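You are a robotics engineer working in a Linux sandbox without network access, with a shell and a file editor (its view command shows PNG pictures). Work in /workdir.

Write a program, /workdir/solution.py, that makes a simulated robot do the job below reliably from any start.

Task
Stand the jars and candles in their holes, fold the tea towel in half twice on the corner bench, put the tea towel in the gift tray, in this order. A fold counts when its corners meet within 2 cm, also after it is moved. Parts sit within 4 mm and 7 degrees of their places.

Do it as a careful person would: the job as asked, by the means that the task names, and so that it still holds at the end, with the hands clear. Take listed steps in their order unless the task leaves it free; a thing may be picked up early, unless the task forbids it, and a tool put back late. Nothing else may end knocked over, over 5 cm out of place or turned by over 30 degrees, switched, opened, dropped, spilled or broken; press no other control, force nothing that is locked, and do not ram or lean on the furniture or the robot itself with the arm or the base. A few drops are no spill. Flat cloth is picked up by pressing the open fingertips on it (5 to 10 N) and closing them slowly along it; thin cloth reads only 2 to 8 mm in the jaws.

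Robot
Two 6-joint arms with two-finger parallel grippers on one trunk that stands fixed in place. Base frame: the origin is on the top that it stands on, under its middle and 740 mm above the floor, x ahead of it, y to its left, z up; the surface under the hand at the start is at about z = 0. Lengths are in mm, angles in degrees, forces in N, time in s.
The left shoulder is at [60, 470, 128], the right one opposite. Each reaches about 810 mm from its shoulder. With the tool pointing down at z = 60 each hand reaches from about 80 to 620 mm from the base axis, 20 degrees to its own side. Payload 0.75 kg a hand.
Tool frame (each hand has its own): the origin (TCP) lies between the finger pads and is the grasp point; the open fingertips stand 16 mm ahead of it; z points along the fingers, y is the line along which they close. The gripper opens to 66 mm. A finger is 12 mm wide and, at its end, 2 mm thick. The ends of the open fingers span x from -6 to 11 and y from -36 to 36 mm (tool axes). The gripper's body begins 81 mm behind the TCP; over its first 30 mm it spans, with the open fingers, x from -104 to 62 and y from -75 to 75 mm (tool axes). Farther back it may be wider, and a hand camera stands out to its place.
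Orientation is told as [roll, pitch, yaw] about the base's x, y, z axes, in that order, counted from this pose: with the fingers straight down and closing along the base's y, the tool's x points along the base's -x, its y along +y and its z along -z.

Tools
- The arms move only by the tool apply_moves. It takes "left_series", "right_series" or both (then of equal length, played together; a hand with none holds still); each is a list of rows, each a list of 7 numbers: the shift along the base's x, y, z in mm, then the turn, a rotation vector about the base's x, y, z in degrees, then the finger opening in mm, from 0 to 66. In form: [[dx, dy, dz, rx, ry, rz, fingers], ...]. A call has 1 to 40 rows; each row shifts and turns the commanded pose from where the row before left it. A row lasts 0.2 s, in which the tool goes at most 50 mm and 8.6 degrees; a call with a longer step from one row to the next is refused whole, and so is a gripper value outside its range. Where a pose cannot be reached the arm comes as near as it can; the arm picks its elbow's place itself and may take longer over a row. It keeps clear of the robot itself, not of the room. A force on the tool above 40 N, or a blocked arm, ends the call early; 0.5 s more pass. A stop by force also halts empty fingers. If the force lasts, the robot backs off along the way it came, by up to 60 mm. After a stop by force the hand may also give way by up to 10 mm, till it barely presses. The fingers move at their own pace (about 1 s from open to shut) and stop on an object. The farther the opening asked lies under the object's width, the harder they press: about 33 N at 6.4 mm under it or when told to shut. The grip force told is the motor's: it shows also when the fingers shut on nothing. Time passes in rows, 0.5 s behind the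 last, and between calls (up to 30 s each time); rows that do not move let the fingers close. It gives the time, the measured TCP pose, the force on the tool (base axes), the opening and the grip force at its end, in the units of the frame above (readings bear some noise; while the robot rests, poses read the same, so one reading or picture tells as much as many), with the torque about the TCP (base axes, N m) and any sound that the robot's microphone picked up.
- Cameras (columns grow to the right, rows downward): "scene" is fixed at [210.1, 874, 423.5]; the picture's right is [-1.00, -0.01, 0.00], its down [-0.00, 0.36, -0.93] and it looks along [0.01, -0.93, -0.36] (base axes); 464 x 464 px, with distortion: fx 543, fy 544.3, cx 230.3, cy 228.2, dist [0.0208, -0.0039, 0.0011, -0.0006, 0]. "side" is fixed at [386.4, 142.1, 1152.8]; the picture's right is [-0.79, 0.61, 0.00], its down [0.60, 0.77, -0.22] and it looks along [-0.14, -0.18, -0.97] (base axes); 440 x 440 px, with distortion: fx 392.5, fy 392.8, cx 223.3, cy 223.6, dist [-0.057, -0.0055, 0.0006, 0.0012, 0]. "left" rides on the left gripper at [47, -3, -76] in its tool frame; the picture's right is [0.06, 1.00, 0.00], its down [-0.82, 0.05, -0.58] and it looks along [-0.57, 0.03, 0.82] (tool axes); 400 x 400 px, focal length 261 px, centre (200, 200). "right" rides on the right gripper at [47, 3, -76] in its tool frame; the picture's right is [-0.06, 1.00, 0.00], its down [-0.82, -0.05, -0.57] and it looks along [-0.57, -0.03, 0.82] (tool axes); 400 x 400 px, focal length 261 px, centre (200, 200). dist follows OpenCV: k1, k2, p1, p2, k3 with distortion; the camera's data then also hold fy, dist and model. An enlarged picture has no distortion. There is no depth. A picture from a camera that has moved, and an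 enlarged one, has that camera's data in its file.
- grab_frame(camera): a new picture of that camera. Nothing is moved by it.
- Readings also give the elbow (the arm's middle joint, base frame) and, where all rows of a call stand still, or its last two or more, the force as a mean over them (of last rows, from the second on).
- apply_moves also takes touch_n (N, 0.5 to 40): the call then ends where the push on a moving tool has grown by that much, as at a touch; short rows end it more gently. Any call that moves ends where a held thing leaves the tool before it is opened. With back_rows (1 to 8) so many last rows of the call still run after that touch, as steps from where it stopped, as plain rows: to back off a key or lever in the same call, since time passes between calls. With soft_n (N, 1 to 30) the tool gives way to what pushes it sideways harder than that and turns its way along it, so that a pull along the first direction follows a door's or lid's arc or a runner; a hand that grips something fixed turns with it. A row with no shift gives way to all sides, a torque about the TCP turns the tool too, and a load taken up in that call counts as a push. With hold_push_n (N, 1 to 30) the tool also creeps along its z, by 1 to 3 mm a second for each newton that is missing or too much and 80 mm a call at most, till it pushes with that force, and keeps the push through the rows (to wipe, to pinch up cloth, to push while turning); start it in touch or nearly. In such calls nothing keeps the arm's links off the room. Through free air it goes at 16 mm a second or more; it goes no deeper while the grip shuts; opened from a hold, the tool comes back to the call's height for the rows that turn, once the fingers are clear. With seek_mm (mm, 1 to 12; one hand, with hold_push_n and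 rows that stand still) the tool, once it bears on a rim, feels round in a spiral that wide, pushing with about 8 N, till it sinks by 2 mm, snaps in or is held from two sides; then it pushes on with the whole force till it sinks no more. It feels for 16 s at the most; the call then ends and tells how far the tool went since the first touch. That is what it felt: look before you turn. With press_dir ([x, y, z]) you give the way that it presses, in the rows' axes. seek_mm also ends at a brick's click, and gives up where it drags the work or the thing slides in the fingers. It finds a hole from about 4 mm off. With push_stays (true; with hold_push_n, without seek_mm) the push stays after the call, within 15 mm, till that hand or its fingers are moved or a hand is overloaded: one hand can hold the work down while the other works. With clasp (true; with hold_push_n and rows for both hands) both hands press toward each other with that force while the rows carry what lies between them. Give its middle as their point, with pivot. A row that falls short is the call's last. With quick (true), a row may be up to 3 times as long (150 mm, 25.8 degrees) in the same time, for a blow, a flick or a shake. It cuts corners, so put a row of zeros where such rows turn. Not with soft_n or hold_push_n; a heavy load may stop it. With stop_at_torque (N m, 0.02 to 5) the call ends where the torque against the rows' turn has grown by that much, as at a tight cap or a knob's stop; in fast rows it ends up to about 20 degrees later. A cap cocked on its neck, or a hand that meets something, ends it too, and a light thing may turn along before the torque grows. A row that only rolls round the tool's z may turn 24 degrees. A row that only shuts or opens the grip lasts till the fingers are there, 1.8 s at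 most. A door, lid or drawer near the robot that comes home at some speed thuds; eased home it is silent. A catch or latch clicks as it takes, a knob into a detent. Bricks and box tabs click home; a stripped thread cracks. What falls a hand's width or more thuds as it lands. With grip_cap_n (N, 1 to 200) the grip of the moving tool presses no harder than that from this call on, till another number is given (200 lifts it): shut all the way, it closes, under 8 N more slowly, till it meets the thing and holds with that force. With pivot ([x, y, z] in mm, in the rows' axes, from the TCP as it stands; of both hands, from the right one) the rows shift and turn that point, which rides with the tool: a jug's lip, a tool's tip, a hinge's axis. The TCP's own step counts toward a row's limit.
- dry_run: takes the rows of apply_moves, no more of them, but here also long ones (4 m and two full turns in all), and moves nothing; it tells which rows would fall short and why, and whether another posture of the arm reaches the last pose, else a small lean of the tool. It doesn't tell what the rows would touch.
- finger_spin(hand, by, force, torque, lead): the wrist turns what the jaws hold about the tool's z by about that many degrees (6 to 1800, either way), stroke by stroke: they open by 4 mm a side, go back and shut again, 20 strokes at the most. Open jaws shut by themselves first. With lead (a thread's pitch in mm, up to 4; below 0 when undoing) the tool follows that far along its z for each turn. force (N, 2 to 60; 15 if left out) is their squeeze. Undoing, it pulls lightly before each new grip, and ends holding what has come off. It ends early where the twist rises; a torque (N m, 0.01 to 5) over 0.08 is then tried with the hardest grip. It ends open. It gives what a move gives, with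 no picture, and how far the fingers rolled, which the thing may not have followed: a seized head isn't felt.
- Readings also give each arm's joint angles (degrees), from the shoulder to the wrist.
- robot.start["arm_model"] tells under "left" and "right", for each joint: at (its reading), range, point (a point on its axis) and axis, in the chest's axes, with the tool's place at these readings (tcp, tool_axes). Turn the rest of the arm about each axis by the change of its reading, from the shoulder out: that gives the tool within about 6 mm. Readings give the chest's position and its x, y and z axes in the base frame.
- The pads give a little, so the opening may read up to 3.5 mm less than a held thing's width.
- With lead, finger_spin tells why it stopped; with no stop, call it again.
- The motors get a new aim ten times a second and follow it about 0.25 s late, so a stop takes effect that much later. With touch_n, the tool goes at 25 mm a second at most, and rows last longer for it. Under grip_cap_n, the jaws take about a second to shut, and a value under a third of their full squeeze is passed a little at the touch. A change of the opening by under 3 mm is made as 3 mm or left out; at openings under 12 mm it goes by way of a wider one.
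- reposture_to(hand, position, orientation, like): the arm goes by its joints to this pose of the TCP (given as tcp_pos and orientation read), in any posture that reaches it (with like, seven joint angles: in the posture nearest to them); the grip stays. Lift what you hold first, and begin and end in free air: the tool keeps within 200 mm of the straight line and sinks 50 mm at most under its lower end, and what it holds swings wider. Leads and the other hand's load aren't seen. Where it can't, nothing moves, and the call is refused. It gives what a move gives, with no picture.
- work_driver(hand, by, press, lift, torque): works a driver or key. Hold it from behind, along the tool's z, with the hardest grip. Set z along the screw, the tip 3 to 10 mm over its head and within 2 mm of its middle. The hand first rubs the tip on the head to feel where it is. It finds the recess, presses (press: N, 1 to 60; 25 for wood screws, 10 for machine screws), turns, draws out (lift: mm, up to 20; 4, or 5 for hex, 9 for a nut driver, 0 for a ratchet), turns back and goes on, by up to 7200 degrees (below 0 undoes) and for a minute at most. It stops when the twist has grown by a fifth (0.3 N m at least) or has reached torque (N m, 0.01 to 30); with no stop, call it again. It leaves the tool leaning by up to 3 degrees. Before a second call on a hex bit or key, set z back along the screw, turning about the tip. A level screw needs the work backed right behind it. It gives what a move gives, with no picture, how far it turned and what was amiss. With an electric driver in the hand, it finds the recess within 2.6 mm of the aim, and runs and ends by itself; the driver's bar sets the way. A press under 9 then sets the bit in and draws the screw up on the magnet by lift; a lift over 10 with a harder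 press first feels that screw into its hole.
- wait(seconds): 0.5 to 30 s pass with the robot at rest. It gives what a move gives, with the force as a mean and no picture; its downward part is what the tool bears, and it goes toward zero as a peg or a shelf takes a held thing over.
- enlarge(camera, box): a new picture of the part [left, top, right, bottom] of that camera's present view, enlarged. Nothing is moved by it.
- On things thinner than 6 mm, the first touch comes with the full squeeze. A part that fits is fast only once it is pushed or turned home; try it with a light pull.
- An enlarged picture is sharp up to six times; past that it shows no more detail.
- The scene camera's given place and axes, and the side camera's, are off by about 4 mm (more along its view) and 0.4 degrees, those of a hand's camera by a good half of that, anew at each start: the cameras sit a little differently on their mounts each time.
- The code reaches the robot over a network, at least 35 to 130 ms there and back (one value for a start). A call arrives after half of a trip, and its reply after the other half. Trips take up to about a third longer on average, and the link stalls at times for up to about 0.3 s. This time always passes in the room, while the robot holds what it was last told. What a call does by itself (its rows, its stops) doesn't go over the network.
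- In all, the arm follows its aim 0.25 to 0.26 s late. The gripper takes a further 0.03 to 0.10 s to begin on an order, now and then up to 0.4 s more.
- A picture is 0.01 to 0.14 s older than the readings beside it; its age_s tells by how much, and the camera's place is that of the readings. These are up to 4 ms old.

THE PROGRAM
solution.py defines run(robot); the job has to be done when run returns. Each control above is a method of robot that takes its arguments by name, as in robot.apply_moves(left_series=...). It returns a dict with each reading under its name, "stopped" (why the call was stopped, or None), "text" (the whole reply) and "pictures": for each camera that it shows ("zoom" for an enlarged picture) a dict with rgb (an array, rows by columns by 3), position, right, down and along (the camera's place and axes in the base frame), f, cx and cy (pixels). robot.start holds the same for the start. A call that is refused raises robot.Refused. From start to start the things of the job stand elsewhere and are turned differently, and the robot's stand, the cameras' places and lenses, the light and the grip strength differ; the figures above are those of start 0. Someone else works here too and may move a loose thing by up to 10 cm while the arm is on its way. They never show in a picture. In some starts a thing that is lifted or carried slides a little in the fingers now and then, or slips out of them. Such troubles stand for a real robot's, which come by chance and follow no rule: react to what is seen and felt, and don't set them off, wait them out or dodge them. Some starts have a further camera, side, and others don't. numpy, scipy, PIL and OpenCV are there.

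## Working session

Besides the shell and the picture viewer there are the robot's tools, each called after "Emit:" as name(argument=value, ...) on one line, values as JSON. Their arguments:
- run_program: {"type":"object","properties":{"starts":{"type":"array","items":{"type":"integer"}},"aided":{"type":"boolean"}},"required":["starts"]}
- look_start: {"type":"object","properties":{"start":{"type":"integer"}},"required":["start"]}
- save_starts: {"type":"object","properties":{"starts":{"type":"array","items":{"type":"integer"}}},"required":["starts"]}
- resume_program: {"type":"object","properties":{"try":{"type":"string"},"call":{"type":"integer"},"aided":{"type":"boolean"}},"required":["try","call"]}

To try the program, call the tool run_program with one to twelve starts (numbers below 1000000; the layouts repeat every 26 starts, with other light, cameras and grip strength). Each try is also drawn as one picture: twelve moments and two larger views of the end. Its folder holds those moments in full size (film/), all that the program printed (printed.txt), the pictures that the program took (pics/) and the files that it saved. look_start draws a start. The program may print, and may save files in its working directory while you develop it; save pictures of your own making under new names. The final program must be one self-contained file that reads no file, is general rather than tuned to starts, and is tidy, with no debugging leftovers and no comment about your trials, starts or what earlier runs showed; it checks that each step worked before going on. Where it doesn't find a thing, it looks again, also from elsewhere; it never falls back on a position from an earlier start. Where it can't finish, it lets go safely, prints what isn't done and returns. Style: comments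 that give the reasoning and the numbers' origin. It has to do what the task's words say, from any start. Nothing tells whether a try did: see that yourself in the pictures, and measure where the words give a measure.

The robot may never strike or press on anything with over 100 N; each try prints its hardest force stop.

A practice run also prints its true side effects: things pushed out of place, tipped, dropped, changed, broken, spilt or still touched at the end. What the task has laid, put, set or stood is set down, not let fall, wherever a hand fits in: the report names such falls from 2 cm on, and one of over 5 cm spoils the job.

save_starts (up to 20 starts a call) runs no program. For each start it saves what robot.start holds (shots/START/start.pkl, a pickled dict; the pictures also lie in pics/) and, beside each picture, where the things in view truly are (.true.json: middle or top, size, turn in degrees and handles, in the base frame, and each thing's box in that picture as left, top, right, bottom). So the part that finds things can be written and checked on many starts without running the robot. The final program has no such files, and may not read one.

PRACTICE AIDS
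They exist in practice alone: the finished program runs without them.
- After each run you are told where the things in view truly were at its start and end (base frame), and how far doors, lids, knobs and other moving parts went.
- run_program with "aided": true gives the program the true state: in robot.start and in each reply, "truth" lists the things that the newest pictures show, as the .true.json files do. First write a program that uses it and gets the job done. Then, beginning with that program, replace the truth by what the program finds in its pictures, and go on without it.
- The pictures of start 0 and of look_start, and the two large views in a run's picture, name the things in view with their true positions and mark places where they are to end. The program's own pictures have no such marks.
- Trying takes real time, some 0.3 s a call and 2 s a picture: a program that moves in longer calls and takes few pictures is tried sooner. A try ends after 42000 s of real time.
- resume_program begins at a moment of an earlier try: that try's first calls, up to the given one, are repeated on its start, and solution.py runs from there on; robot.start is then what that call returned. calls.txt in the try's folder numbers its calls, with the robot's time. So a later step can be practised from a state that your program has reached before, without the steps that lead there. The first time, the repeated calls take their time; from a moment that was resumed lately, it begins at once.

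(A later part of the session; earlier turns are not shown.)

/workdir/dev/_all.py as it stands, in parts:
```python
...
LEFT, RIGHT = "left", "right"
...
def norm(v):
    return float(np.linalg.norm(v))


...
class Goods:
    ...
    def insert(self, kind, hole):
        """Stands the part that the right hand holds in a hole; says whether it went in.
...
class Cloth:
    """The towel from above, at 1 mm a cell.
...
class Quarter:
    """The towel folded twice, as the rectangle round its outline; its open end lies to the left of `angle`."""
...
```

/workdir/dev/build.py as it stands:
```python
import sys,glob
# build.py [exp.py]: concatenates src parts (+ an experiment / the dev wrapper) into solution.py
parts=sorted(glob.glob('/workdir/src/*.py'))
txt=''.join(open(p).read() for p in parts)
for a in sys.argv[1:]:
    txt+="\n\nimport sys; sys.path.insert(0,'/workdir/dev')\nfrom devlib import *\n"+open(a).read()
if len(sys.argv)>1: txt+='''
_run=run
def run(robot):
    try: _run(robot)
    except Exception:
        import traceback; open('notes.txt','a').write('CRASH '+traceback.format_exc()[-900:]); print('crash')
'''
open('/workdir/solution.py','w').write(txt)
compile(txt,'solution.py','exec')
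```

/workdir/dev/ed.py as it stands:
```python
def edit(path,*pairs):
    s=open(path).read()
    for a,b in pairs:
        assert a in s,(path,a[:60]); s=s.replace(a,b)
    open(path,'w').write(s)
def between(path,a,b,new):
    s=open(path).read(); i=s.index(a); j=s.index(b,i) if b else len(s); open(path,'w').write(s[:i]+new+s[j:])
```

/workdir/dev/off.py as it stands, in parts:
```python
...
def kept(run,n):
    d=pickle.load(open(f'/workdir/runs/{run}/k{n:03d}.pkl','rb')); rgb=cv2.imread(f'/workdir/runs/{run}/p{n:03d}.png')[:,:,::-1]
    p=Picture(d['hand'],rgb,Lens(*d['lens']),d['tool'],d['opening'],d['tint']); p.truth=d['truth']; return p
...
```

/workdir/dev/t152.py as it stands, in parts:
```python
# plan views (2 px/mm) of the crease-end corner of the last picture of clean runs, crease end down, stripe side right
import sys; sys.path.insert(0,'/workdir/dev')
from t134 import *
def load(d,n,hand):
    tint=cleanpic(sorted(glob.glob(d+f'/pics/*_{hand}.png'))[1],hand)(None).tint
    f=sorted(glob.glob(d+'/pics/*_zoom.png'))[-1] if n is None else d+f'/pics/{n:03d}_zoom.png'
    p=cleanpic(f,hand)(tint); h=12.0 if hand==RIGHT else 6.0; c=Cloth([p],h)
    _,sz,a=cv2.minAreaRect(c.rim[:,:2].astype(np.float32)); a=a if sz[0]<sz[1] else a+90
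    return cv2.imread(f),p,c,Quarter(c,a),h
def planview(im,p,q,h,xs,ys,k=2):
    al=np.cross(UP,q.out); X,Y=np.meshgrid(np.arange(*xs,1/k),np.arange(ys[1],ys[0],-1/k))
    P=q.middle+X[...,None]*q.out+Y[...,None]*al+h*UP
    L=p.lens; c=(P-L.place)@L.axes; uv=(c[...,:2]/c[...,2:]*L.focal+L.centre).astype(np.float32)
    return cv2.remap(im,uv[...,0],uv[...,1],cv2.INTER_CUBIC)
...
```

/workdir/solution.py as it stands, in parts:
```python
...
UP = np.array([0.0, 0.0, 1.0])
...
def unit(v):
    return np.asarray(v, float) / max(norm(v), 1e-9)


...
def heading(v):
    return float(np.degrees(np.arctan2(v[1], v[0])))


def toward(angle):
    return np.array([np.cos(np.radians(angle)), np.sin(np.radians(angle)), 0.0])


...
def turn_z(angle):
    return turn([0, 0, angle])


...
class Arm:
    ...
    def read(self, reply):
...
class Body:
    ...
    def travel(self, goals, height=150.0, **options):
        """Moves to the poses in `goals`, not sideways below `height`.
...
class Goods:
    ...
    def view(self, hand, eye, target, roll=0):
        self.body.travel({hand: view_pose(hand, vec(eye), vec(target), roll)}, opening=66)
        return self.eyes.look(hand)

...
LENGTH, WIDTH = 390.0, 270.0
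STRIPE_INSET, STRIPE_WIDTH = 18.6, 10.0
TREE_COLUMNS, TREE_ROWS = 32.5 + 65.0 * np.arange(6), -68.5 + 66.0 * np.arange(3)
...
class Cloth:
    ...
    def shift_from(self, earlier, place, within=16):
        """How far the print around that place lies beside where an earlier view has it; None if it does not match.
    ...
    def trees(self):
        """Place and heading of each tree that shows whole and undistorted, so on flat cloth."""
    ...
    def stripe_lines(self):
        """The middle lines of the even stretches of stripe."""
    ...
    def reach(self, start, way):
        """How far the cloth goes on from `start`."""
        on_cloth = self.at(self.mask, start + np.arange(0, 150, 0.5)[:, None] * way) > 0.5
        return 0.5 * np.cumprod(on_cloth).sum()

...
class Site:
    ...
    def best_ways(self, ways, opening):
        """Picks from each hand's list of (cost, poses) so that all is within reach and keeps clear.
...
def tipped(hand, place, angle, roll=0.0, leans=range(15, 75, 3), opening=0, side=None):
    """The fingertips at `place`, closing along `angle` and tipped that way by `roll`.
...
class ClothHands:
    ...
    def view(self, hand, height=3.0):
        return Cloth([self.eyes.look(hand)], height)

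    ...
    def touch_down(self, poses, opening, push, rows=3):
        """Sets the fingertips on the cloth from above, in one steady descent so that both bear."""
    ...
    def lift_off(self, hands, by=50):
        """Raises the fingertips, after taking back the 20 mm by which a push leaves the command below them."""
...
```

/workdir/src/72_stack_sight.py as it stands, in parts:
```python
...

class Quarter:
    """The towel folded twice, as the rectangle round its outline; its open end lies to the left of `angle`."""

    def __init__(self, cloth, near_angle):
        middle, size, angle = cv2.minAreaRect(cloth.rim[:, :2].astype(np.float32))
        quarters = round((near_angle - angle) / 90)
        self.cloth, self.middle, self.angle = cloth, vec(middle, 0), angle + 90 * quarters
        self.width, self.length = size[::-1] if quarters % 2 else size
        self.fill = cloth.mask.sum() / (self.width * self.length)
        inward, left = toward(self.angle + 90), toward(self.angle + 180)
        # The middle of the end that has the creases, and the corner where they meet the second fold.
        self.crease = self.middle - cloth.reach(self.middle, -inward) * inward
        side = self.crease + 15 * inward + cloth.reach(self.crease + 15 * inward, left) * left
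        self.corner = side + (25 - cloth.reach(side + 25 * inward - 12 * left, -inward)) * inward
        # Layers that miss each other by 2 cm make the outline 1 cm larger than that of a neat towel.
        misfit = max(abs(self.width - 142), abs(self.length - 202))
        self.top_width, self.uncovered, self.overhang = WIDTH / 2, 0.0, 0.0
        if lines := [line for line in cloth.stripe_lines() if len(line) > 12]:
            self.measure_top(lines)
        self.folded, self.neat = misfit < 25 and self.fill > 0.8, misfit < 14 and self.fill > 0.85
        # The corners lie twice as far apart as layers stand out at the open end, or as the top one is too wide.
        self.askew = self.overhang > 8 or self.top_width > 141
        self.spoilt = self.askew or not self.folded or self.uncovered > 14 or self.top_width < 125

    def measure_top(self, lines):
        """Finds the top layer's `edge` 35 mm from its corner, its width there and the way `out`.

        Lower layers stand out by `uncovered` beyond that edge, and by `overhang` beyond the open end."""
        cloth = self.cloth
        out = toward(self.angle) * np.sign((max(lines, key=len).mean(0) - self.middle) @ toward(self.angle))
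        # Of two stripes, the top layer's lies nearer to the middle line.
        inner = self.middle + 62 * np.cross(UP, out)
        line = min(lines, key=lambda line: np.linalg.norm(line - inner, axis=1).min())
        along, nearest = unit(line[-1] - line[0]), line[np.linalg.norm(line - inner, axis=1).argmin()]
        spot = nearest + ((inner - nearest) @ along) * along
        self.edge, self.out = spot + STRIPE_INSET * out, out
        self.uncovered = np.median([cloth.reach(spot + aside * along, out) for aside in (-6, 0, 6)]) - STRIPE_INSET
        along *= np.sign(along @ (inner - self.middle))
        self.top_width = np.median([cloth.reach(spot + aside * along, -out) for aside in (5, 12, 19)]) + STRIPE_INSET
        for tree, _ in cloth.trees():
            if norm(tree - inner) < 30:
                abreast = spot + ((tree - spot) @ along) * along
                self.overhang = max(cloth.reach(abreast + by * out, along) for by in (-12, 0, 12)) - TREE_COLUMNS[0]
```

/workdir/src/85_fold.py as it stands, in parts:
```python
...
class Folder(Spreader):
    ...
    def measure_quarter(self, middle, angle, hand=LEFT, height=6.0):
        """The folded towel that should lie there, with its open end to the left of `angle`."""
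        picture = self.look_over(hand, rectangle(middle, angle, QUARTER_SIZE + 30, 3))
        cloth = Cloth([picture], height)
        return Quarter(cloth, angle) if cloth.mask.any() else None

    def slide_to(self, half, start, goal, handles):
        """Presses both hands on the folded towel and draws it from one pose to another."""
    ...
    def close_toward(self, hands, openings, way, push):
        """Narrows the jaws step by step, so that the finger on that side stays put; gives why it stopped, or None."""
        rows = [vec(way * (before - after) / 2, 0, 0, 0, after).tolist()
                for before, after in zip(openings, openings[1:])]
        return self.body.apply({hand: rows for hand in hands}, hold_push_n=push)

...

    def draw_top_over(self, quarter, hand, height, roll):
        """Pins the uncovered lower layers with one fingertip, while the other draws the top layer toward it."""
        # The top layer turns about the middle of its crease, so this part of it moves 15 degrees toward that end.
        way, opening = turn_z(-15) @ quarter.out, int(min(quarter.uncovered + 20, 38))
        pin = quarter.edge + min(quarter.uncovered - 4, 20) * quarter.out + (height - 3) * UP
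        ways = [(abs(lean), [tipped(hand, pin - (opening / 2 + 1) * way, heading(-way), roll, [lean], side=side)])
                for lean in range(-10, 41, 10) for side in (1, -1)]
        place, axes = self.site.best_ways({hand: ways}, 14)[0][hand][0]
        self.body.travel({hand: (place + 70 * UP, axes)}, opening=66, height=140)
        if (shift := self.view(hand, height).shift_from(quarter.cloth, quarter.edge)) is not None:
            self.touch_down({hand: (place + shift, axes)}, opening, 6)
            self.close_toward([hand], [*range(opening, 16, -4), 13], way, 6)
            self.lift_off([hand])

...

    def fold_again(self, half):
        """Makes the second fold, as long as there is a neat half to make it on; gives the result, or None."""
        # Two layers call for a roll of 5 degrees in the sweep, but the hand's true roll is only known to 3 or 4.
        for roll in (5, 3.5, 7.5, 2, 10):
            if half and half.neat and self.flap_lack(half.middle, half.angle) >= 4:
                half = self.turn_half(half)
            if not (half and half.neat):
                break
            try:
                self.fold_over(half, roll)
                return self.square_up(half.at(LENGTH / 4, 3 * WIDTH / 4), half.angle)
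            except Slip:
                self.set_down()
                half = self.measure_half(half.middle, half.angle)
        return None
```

View /workdir/viz/a.png

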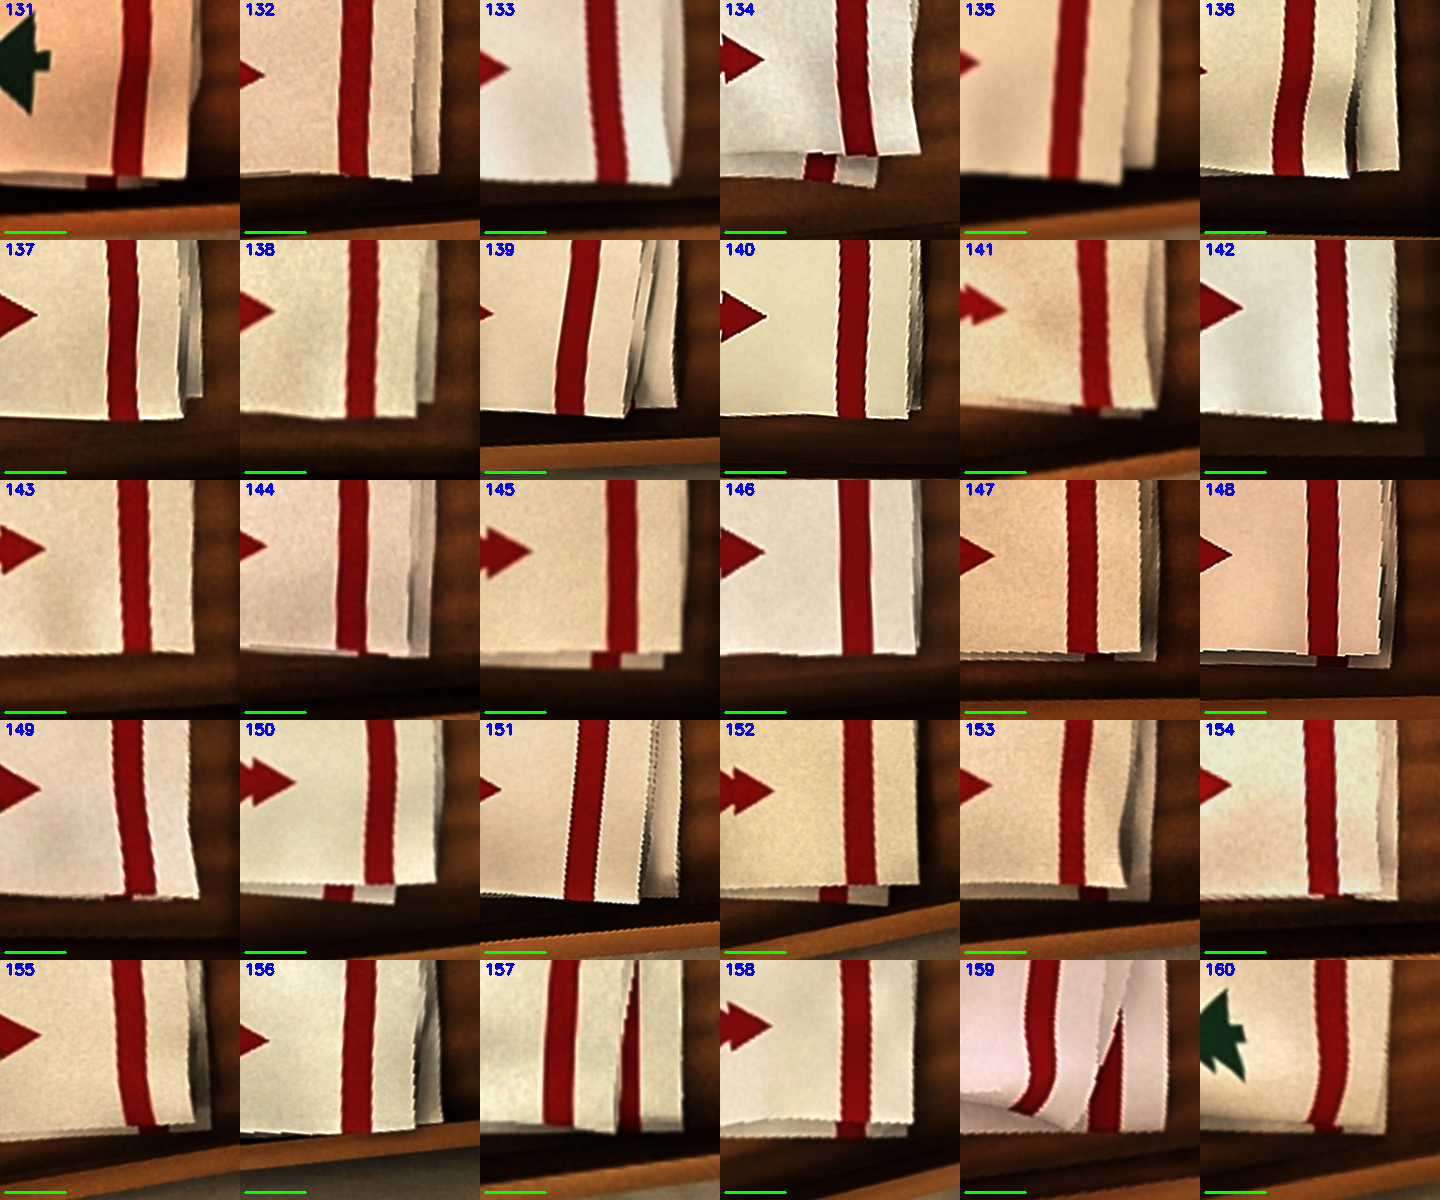

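```bash
cd /workdir; for s in 151 153 155 156 157 159; do echo -n "$s: "; ls runs/169_start$s/pics/*_zoom.png | tail -8 | xargs -n1 basename | tr '\n' ' ' | sed 's/_zoom.png//g'; echo; done; for s in 136 139; do echo -n "$s: "; ls runs/167_start$s/pics/*_zoom.png | tail -8 | xargs -n1 basename | tr '\n' ' ' | sed 's/_zoom.png//g'; echo; done; grep -n "def stripe_lines" -A22 src/70_cloth_sight.py
```

```text
151: 404 420 429 464 472 506 516 528 
153: 438 454 463 496 505 538 548 560 
155: 472 506 516 525 558 569 579 598 
156: 390 406 415 448 457 491 501 513 
157: 480 494 527 537 546 579 589 601 
159: 522 531 564 573 607 617 628 639 
136: 375 391 400 434 442 476 486 498 
139: 438 439 456 465 498 507 542 555 
168:    def stripe_lines(self):
169-        """The middle lines of the even stretches of stripe."""
170-        red, lines = self.plan.xy[self.red], []
171-        seeds = self.plan.xy[self.stripes() & (abs(distance_to(~self.red) - STRIPE_WIDTH / 2) < 1.2)]
172-        while len(seeds):
173-            seed = seeds[len(seeds) // 2]
174-            near = red[np.linalg.norm(red - seed, axis=1) < 14]
175-            start, way = vec(near.mean(0), 0), vec(np.linalg.eigh(np.cov(near.T))[1][:, 1], 0)
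176-            line = np.vstack([self.trace_stripe(start, -way)[:0:-1], self.trace_stripe(start, way)])
177-            seeds = seeds[np.linalg.norm(seeds[:, None] - np.vstack([seed, line[:, :2]]), axis=2).min(1) > 8]
178-            if len(line) > 6:
179-                lines.append(line)
180-        return lines
181-
182-    def reach(self, start, way):
183-        """How far the cloth goes on from `start`."""
184-        on_cloth = self.at(self.mask, start + np.arange(0, 150, 0.5)[:, None] * way) > 0.5
185-        return 0.5 * np.cumprod(on_cloth).sum()
186-
187-    def corners(self):
188-        """The ends of those stripes that have their hem open beside them and run out at the outline."""
189-        found = []
190-        for whole, order, side in product(self.stripe_lines(), (1, -1), (1, -1)):
```

```bash
cd /workdir && cat > dev/t153.py <<'E'
# t153.py cols run/start:n,nR ...: plan views of quarters, crease end down, stripe side right
import sys; sys.path.insert(0,'/workdir/dev')
from t152 import *
ims=[]; cols=int(sys.argv[1])
for a in sys.argv[2:]:
    rs,ns=a.split(':'); r,s=rs.split('/')
    for n in ns.split(','):
        im,p,c,q,h=load(f'/workdir/runs/{r}_start{s}',int(n.rstrip('R')),RIGHT if n.endswith('R') else LEFT)
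        v=planview(im,p,q,h,(-85,85),(-120,120),1.05)
        v=np.clip((v.astype(float)/np.percentile(v,95))**2.2*235,0,255).astype(np.uint8)
        cv2.putText(v,f'{s}:{n}',(14,50),0,.5,(255,0,0),2); ims.append(v)
ims+=[ims[0]*0]*(-len(ims)%cols); cv2.imwrite('/workdir/viz/a.png',np.vstack([np.hstack(ims[i:i+cols]) for i in range(0,len(ims),cols)]))
E
python3 dev/t153.py 8 169/157:527,537,546,579R,589R 167/139:498,507,542R 169/159:564,573,607R,617R,628R 169/160:850,882R,893R 169/151:464,472,506R,516R 169/153:496,505,538R,548R 167/136:434,442,476R,486R 169/158:553,562,596R,606R 169/156:448,457,491R,501R 169/155:525,558R,569R,579R
```

```text
(no output)
```

View /workdir/viz/a.png

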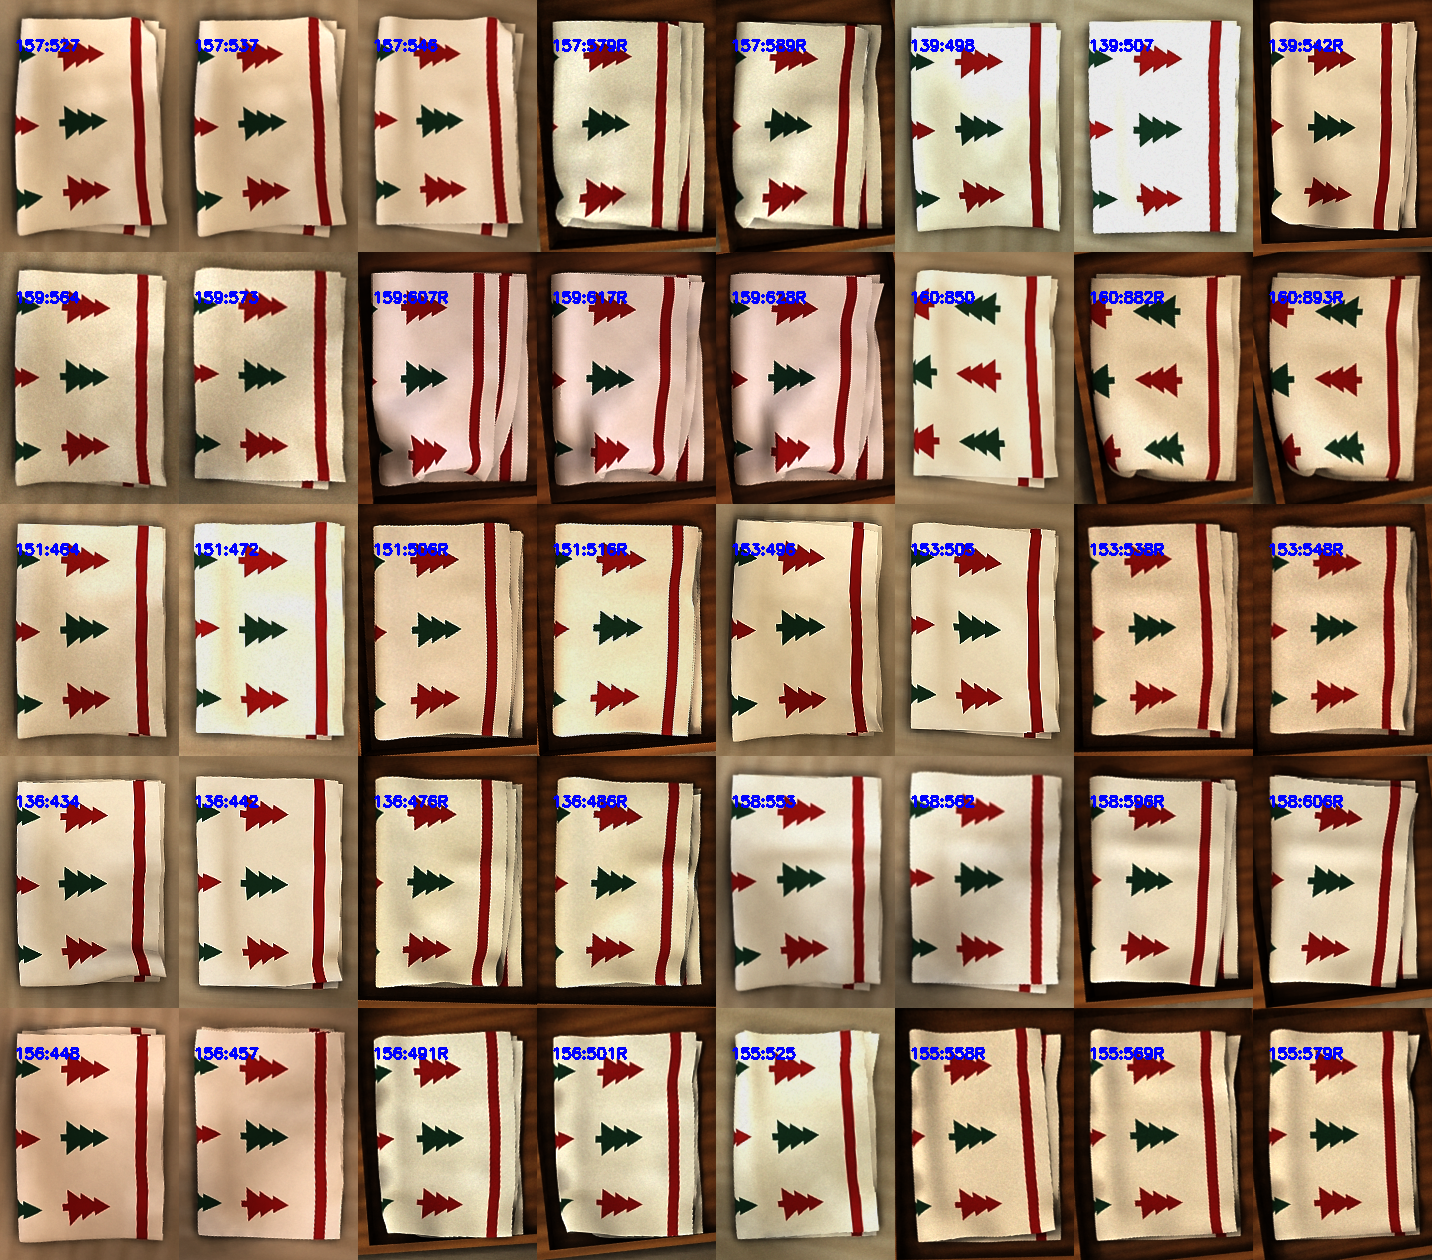

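```bash
cd /workdir && cat > dev/t154.py <<'E'
# bay measures against truth in spied runs
import sys,re,os; sys.path.insert(0,'/workdir/dev')
from off import *
rows=[]
for d in sorted(sum((glob.glob(f'/workdir/runs/{r}_start*') for r in sys.argv[1:]),[])):
    r=d.split('/')[-1]
    if not os.path.exists(d+'/notes.txt'): continue
    for l in open(d+'/notes.txt'):
        m=re.search(r'QUARTER \[(\d+)\].*\((-?\d+),(-?\d+),0\)\', (-?\d+)',l)
        if not m: continue
        try: p=kept(r,int(m.group(1)))
        except Exception: continue
        if p.hand!=RIGHT: continue
        C=np.array(re.findall(r'\((-?\d+),(-?\d+),(-?\d+)\)',l),float)[-4:]; q=Quarter(Cloth([p],12.0),float(m.group(4)))
        rows.append((q.top_width,r,m.group(1),q.uncovered,q.overhang,max(norm(x-y) for x in C for y in C)))
for t in sorted(rows):
    if t[0]<128 or t[4]>7: print('top %.1f %s:%s unc %.1f over %.1f g %.0f'%t)
E
timeout 500 python3 dev/t154.py 146 148 154 162 165 166
```

```text
top 106.1 165_start119:240 unc 46.9 over 0.0 g 52
top 117.1 165_start119:122 unc 10.9 over 4.0 g 85
top 118.6 148_start82:126 unc 19.4 over 6.0 g 26
top 119.1 146_start74:141 unc 16.9 over 1.5 g 91
top 119.1 148_start82:122 unc 19.4 over 6.5 g 27
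top 120.6 146_start74:138 unc 16.4 over -0.5 g 92
top 121.1 154_start91:133 unc 15.4 over 4.0 g 30
top 121.6 165_start119:242 unc 28.9 over 5.0 g 32
top 122.6 154_start91:129 unc 15.4 over 4.0 g 30
top 123.1 154_start96:146 unc 17.4 over 1.5 g 22
top 123.6 154_start96:148 unc 17.4 over 1.0 g 22
top 124.1 166_start119:85 unc 9.9 over 0.0 g 37
top 124.6 166_start130:118 unc 18.9 over 4.0 g 29
top 125.1 154_start89:133 unc 16.9 over 3.0 g 28
top 125.6 154_start89:139 unc 16.4 over 2.0 g 28
top 125.6 154_start95:123 unc 16.4 over 5.0 g 24
top 125.6 166_start130:120 unc 11.4 over 4.0 g 18
top 126.1 154_start95:126 unc 16.9 over 4.5 g 24
top 126.1 162_start109:126 unc 12.4 over 3.5 g 21
top 126.1 165_start119:244 unc 10.4 over 13.0 g 19
top 126.6 154_start90:126 unc 7.9 over 2.5 g 13
top 126.6 162_start102:127 unc 7.9 over 1.5 g 13
top 126.6 165_start111:114 unc 15.9 over 6.0 g 25
top 127.1 162_start100:118 unc 19.9 over 5.0 g 24
top 127.1 162_start102:122 unc 7.9 over 2.5 g 13
top 127.1 162_start99:113 unc 14.9 over 5.0 g 20
top 127.6 154_start90:123 unc 7.9 over 3.0 g 15
top 127.6 162_start97:198 unc 13.4 over 5.0 g 21
top 133.6 148_start86:111 unc 6.9 over 9.0 g 17
top 134.6 148_start86:114 unc 6.4 over 9.5 g 17
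```

```bash
cd /workdir && cat > /tmp/e2.py <<'E'
import sys; sys.path.insert(0,'/workdir/dev')
from ed import *
p='src/72_stack_sight.py'; s=open(p).read()
s=s.replace('''class Quarter:
''','''class TopEdge:
    """The `place` of the folded towel's uppermost striped edge abreast of `inner`, which is on its middle line.

    Lower layers stand `out` beyond it by `uncovered`; `along` points to the open end."""

    def __init__(self, cloth, lines, inner, out):
        # Of two stripes, the top layer's lies nearer to the middle line.
        line = min(lines, key=lambda line: np.linalg.norm(line - inner, axis=1).min())
        along, nearest = unit(line[-1] - line[0]), line[np.linalg.norm(line - inner, axis=1).argmin()]
        self.out, self.along = out, along * np.sign(along @ np.cross(UP, out))
        self.stripe = nearest + ((inner - nearest) @ along) * along
        self.place = self.stripe + STRIPE_INSET * out
        self.uncovered = np.median([cloth.reach(self.stripe + by * along, out) for by in (-6, 0, 6)]) - STRIPE_INSET


class Quarter:
''')
a=s.index("        self.top_width, self.uncovered, self.overhang =")
s=s[:a]+'''        self.folded, self.neat = misfit < 25 and self.fill > 0.8, misfit < 14 and self.fill > 0.85
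        self.edges, self.top_width, self.overhang = {}, WIDTH / 2, 0.0
        if lines := [line for line in cloth.stripe_lines() if len(line) > 12]:
            self.measure_top(lines)
        # The corners lie twice as far apart as layers stand out at the open end, or as the top one is too wide.
        self.askew = self.overhang > 8 or self.top_width > 141
        # Of the 20 mm allowed, the open corners use up more by their offset along and their height than the creases.
        ends_short = any(edge.uncovered > {OPEN_END: 14, CREASE_END: 17}[end] for end, edge in self.edges.items())
        self.spoilt = self.askew or ends_short or not self.folded or self.top_width < 125

    def measure_top(self, lines):
        """Finds the top layer's `edges` some 35 mm from either end.

        At the open end, it has the width `top_width`, and lower layers stand out lengthwise by `overhang`."""
        cloth = self.cloth
        out = toward(self.angle) * np.sign((max(lines, key=len).mean(0) - self.middle) @ toward(self.angle))
        inner = {end: self.middle + by * np.cross(UP, out) for end, by in ((OPEN_END, 62), (CREASE_END, -70))}
        self.edges = {end: TopEdge(cloth, lines, place, out) for end, place in inner.items()}
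        spot, along = self.edges[OPEN_END].stripe, self.edges[OPEN_END].along
        self.top_width = np.median([cloth.reach(spot + aside * along, -out) for aside in (5, 12, 19)]) + STRIPE_INSET
        for tree, _ in cloth.trees():
            if norm(tree - inner[OPEN_END]) < 30:
                abreast = spot + ((tree - spot) @ along) * along
                self.overhang = max(cloth.reach(abreast + by * out, along) for by in (-12, 0, 12)) - TREE_COLUMNS[0]
'''
s=s.replace('''folded towel

class Half:''','''folded towel

OPEN_END, CREASE_END = "open end", "crease end"


class Half:''')
open(p,'w').write(s)
p='src/85_fold.py'; s=open(p).read()
a,b=s.index("    def draw_top_over"),s.index("    def fold_again")
s=s[:a]+'''    def draw_top_over(self, quarter, end, hand, height, roll):
        """Pins the uncovered lower layers with one fingertip, while the other draws the top layer toward it."""
        edge = quarter.edges[end]
        # Drawn at the open end, the top layer turns about the middle of its crease, and so moves 15 degrees toward it.
        way, opening = turn_z(-15 if end == OPEN_END else 0) @ edge.out, int(min(edge.uncovered + 20, 38))
        pin = edge.place + min(edge.uncovered - 4, 20) * edge.out + (height - 3) * UP
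        ways = [(abs(lean), [tipped(hand, pin - (opening / 2 + 1) * way, heading(-way), roll, [lean], side=side)])
                for lean in range(-10, 41, 10) for side in (1, -1)]
        place, axes = self.site.best_ways({hand: ways}, 14)[0][hand][0]
        self.body.travel({hand: (place + 70 * UP, axes)}, opening=66, height=140)
        if (shift := self.view(hand, height).shift_from(quarter.cloth, edge.place)) is not None:
            self.touch_down({hand: (place + shift, axes)}, opening, 6)
            self.close_toward([hand], [*range(opening, 16, -4), 13], way, 6)
            self.lift_off([hand])

    def square_up(self, middle, angle, hand=LEFT, height=6.0):
        """Draws the top layer of the folded towel there over the others, if it ends short; gives the towel, or None."""
        quarter = self.measure_quarter(middle, angle, hand, height)
        # The creases come first, as they take the open end along. A fingertip needs a strip of 7.5 mm to stand on;
        # after a first try, 10 mm are let pass.
        for end, least in ((CREASE_END, 13), (OPEN_END, 7.5)):
            # Both fingertips bear at a roll of some 4 degrees; the hand's true roll is searched for around that.
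            for roll in (4, 3, 5.5, 1.5, 7):
                if not (quarter and quarter.edges and least < quarter.edges[end].uncovered < 50):
                    break
                self.draw_top_over(quarter, end, hand, height, roll)
                quarter, least = self.measure_quarter(quarter.middle, angle, hand, height), max(least, 10)
        return quarter

'''+s[b:]
open(p,'w').write(s)
E
python3 /tmp/e2.py && python3 dev/build.py && python3 dev/lint.py; awk 'length>120' solution.py; grep -n "\.uncovered\|quarter\.edge\b\|quarter\.out\b" solution.py
cat > dev/t150.py <<'E'
# t150.py RUN [start:n,nR]...: Quarter measures of clean pictures (no starts: last picture of each)
import sys; sys.path.insert(0,'/workdir/dev')
from t152 import *
run=sys.argv[1]
for a in sys.argv[2:] or [d.split('start')[-1]+':R' for d in sorted(glob.glob(f'/workdir/runs/{run}_start*'))]:
    s,ns=a.split(':'); d=f'/workdir/runs/{run}_start{s}'
    for n in ns.split(','):
        q=load(d,int(n.rstrip('R')) if n!='R' else None,RIGHT if n.endswith('R') else LEFT)[3]
        print(s,n,'over %.1f unc %.1f crease %.1f top %.1f w %.0f len %.0f fill %.2f'%(q.overhang,q.edges[OPEN_END].uncovered,q.edges[CREASE_END].uncovered,q.top_width,q.width,q.length,q.fill),'SPOILT' if q.spoilt else '')
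E
for r in 167 168 169; do python3 dev/t150.py $r; done; python3 dev/t150.py 169 157:579R 159:607R,617R 158:596R,606R 151:506R
```

```text
unused ['__init__']
unused local in_hand {'self'}
unused local shifts_seen {'self'}
2063:        self.uncovered = np.median([cloth.reach(self.stripe + by * along, out) for by in (-6, 0, 6)]) - STRIPE_INSET
2089:        ends_short = any(edge.uncovered > {OPEN_END: 14, CREASE_END: 17}[end] for end, edge in self.edges.items())
2987:        way, opening = turn_z(-15 if end == OPEN_END else 0) @ edge.out, int(min(edge.uncovered + 20, 38))
2988:        pin = edge.place + min(edge.uncovered - 4, 20) * edge.out + (height - 3) * UP
3006:                if not (quarter and quarter.edges and least < quarter.edges[end].uncovered < 50):
131 R over 2.5 unc 8.4 crease 2.4 top 130.1 w 143 len 212 fill 0.92 
132 R over 5.5 unc 3.4 crease 9.9 top 134.1 w 144 len 205 fill 0.93 
133 R over 1.0 unc 7.9 crease 6.9 top 126.6 w 142 len 206 fill 0.92 
134 R over -0.5 unc 5.9 crease 0.9 top 127.1 w 142 len 205 fill 0.91 
135 R over 6.5 unc 1.4 crease 10.9 top 135.1 w 141 len 206 fill 0.93 
136 R over 4.0 unc 8.9 crease 16.9 top 129.6 w 141 len 202 fill 0.93 
137 R over 6.5 unc 5.9 crease 6.9 top 131.6 w 142 len 204 fill 0.92 
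138 R over 3.0 unc 6.9 crease 5.4 top 128.6 w 139 len 202 fill 0.93 
139 R over 6.0 unc 8.9 crease 14.9 top 130.1 w 141 len 202 fill 0.93 
140 R over 3.0 unc 4.9 crease 3.4 top 136.6 w 143 len 203 fill 0.94 
141 R over 0.0 unc 8.9 crease -0.1 top 131.6 w 145 len 201 fill 0.94 
142 R over 2.5 unc 5.4 crease 1.9 top 123.1 w 139 len 204 fill 0.92 SPOILT
143 R over 3.0 unc 1.4 crease 0.9 top 127.6 w 137 len 201 fill 0.93 
144 R over 4.0 unc 7.4 crease 6.4 top 126.6 w 139 len 200 fill 0.92 
145 R over 3.5 unc 5.9 crease 2.4 top 136.1 w 146 len 209 fill 0.94 
146 R over 4.0 unc 1.4 crease 2.4 top 130.6 w 141 len 206 fill 0.93 
147 R over 5.0 unc 8.4 crease 3.4 top 128.1 w 138 len 205 fill 0.92 
148 R over 5.0 unc 8.4 crease 5.9 top 129.1 w 140 len 209 fill 0.94 
149 R over 1.5 unc 6.9 crease 0.9 top 123.1 w 140 len 201 fill 0.91 SPOILT
150 R over 2.0 unc 5.9 crease 0.9 top 131.6 w 142 len 205 fill 0.93 
151 R over 6.0 unc 4.4 crease 12.4 top 135.1 w 143 len 206 fill 0.94 
152 R over 4.0 unc 8.9 crease 1.4 top 127.6 w 141 len 206 fill 0.87 
153 R over 6.0 unc 6.4 crease 8.4 top 132.1 w 139 len 204 fill 0.94 
154 R over 5.0 unc 7.4 crease 1.9 top 125.1 w 138 len 206 fill 0.90 
155 R over 2.5 unc 7.9 crease 1.4 top 130.6 w 145 len 207 fill 0.92 
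156 R over 8.0 unc 4.9 crease 8.4 top 133.1 w 143 len 199 fill 0.92 
157 R over 6.5 unc 9.4 crease 21.9 top 125.6 w 143 len 200 fill 0.93 SPOILT
158 R over 5.0 unc -0.1 crease 0.9 top 131.6 w 140 len 203 fill 0.93 
159 R over 5.0 unc 8.4 crease 24.4 top 132.6 w 147 len 200 fill 0.92 SPOILT
160 R over 4.0 unc 5.4 crease -0.1 top 136.6 w 143 len 199 fill 0.90 
157 579R over 3.5 unc 20.4 crease 24.9 top 122.6 w 147 len 204 fill 0.93 SPOILT
159 607R over 2.5 unc 27.4 crease 31.4 top 120.1 w 150 len 203 fill 0.92 SPOILT
159 617R over 5.5 unc 13.9 crease 25.4 top 128.6 w 146 len 202 fill 0.92 SPOILT
158 596R over 5.0 unc 9.9 crease 18.4 top 129.6 w 140 len 203 fill 0.94 SPOILT
158 606R over 10.0 unc 1.4 crease 16.9 top 136.6 w 140 len 204 fill 0.92 SPOILT
151 506R over 6.0 unc 12.4 crease 12.9 top 129.1 w 143 len 210 fill 0.93 
```

```bash
cd /workdir && python3 dev/t150.py 163; grep -h "QUARTER.*over\(7\|8\|9\|1[0-9]\)\." runs/16[56]_start*/notes.txt | cut -c1-200
```

```text
110 R over 6.5 unc 6.9 crease 8.4 top 130.6 w 138 len 203 fill 0.94 
111 R over 13.5 unc 8.4 crease 12.9 top 134.6 w 146 len 214 fill 0.90 SPOILT
112 R over 3.0 unc 8.9 crease 7.9 top 129.1 w 141 len 203 fill 0.93 
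114 R over 6.0 unc 6.4 crease 10.9 top 130.6 w 140 len 200 fill 0.93 
115 R over 5.0 unc 0.4 crease 4.4 top 136.6 w 143 len 202 fill 0.93 
116 R over 2.5 unc 6.9 crease 0.9 top 126.6 w 140 len 206 fill 0.93 
117 R over 2.0 unc 4.9 crease 1.4 top 129.1 w 142 len 205 fill 0.93 
118 R over 3.0 unc 7.4 crease 1.9 top 128.6 w 138 len 200 fill 0.93 
119 R over 9.0 unc 7.4 crease 8.4 top 137.1 w 146 len 210 fill 0.92 SPOILT
120 R over 3.5 unc 7.9 crease 2.9 top 135.1 w 146 len 211 fill 0.94 
#846 t1679 QUARTER [211] ('(362,-372,0)', 180, 141, 213, 0.92) over7.0 unc11 (293,-459,9) (293,-462,11) (293,-463,15) (307,-474,10) gaps [3, 18, 20, 4, 7, 18]
#908 t1814 QUARTER [244] ('(334,-438,0)', 150, 141, 210, 0.88) over13.0 unc10 (239,-484,7) (236,-485,15) (237,-497,15) (246,-497,19) gaps [8, 9, 19, 12, 15, 16]
#475 t786 QUARTER [127] ('(443,23,0)', 2, 143, 206, 0.95) over7.5 unc8 (497,126,1) (496,123,5) (507,110,5) (499,115,5) gaps [5, 9, 11, 17, 19, 8]
#515 t872 QUARTER [131] ('(339,-275,0)', 73, 143, 206, 0.92) over7.0 unc9 (410,-372,7) (412,-369,11) (401,-372,11) (408,-365,12) gaps [5, 9, 8, 11, 9, 5]
#669 t1215 QUARTER [168] ('(451,21,0)', 4, 146, 201, 0.95) over9.0 unc1 (492,120,1) (491,121,5) (514,108,3) (512,108,6) gaps [4, 3, 23, 26, 25, 24]
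#677 t1242 QUARTER [169] ('(432,19,0)', -85, 144, 204, 0.94) over9.5 unc0 (523,-25,1) (524,-24,5) (517,-48,5) (511,-49,7) gaps [4, 6, 27, 25, 24, 28]
#194 t422 QUARTER [56] ('(409,68,0)', 8, 145, 203, 0.92) top139 over8.0 unc1 (459,168,1) (460,168,3) (469,163,7) (471,159,7) gaps [2, 4, 16, 11, 12, 14]
```

```bash
cd /workdir && sed -i 's/self.top_width < 125/self.top_width < 123/' src/72_stack_sight.py && python3 dev/build.py && python3 dev/lint.py; awk 'length>120' solution.py; grep -n -i "start [0-9]\|run [0-9]\|trial\|TODO\|print(\|debug\|open(\|pickle\|layout" solution.py; sed -n 1,45p solution.py; cp -r src src_bak_170
```

```text
unused ['__init__']
unused local in_hand {'self'}
unused local shifts_seen {'self'}
3260:        print(f"Stopped: {trouble}. Not done: {'; '.join(name for name, _ in steps)}.")
3264:            print(f"The hands could not be taken out of the way: {further}.")
"""Packs the gift tray: jars and candles into their holes, then the tea towel, folded twice, into its bay.

All is found by the two hand cameras. The arms are soft and misread their own poses, so views of
the tray, whose shape is known, first tell how they err. The parts go from the board to the tray
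from hand to hand. The towel is spread out, folded twice and carried over; it is measured after
each step, and is spread out anew if a fold is spoilt.
"""

from itertools import combinations, cycle, product

import numpy as np
import cv2
from scipy import ndimage
from scipy.spatial.transform import Rotation, Slerp

# All lengths are in mm, all angles in degrees, all places in the base frame.

LEFT, RIGHT = "left", "right"
HANDS = (LEFT, RIGHT)
SIDE = {LEFT: 1, RIGHT: -1}
OTHER = {LEFT: RIGHT, RIGHT: LEFT}
UP = np.array([0.0, 0.0, 1.0])


class Trouble(Exception):
    """A step did not work, and trying it again did not help."""


class Slip(Exception):
    """A hand missed the towel or lost it."""


# ---------------------------------------------------------------- geometry

def vec(*parts):
    return np.hstack(parts).astype(float)


def on_bench(v):
    return vec(v[:2], 0)


def norm(v):
    return float(np.linalg.norm(v))
```

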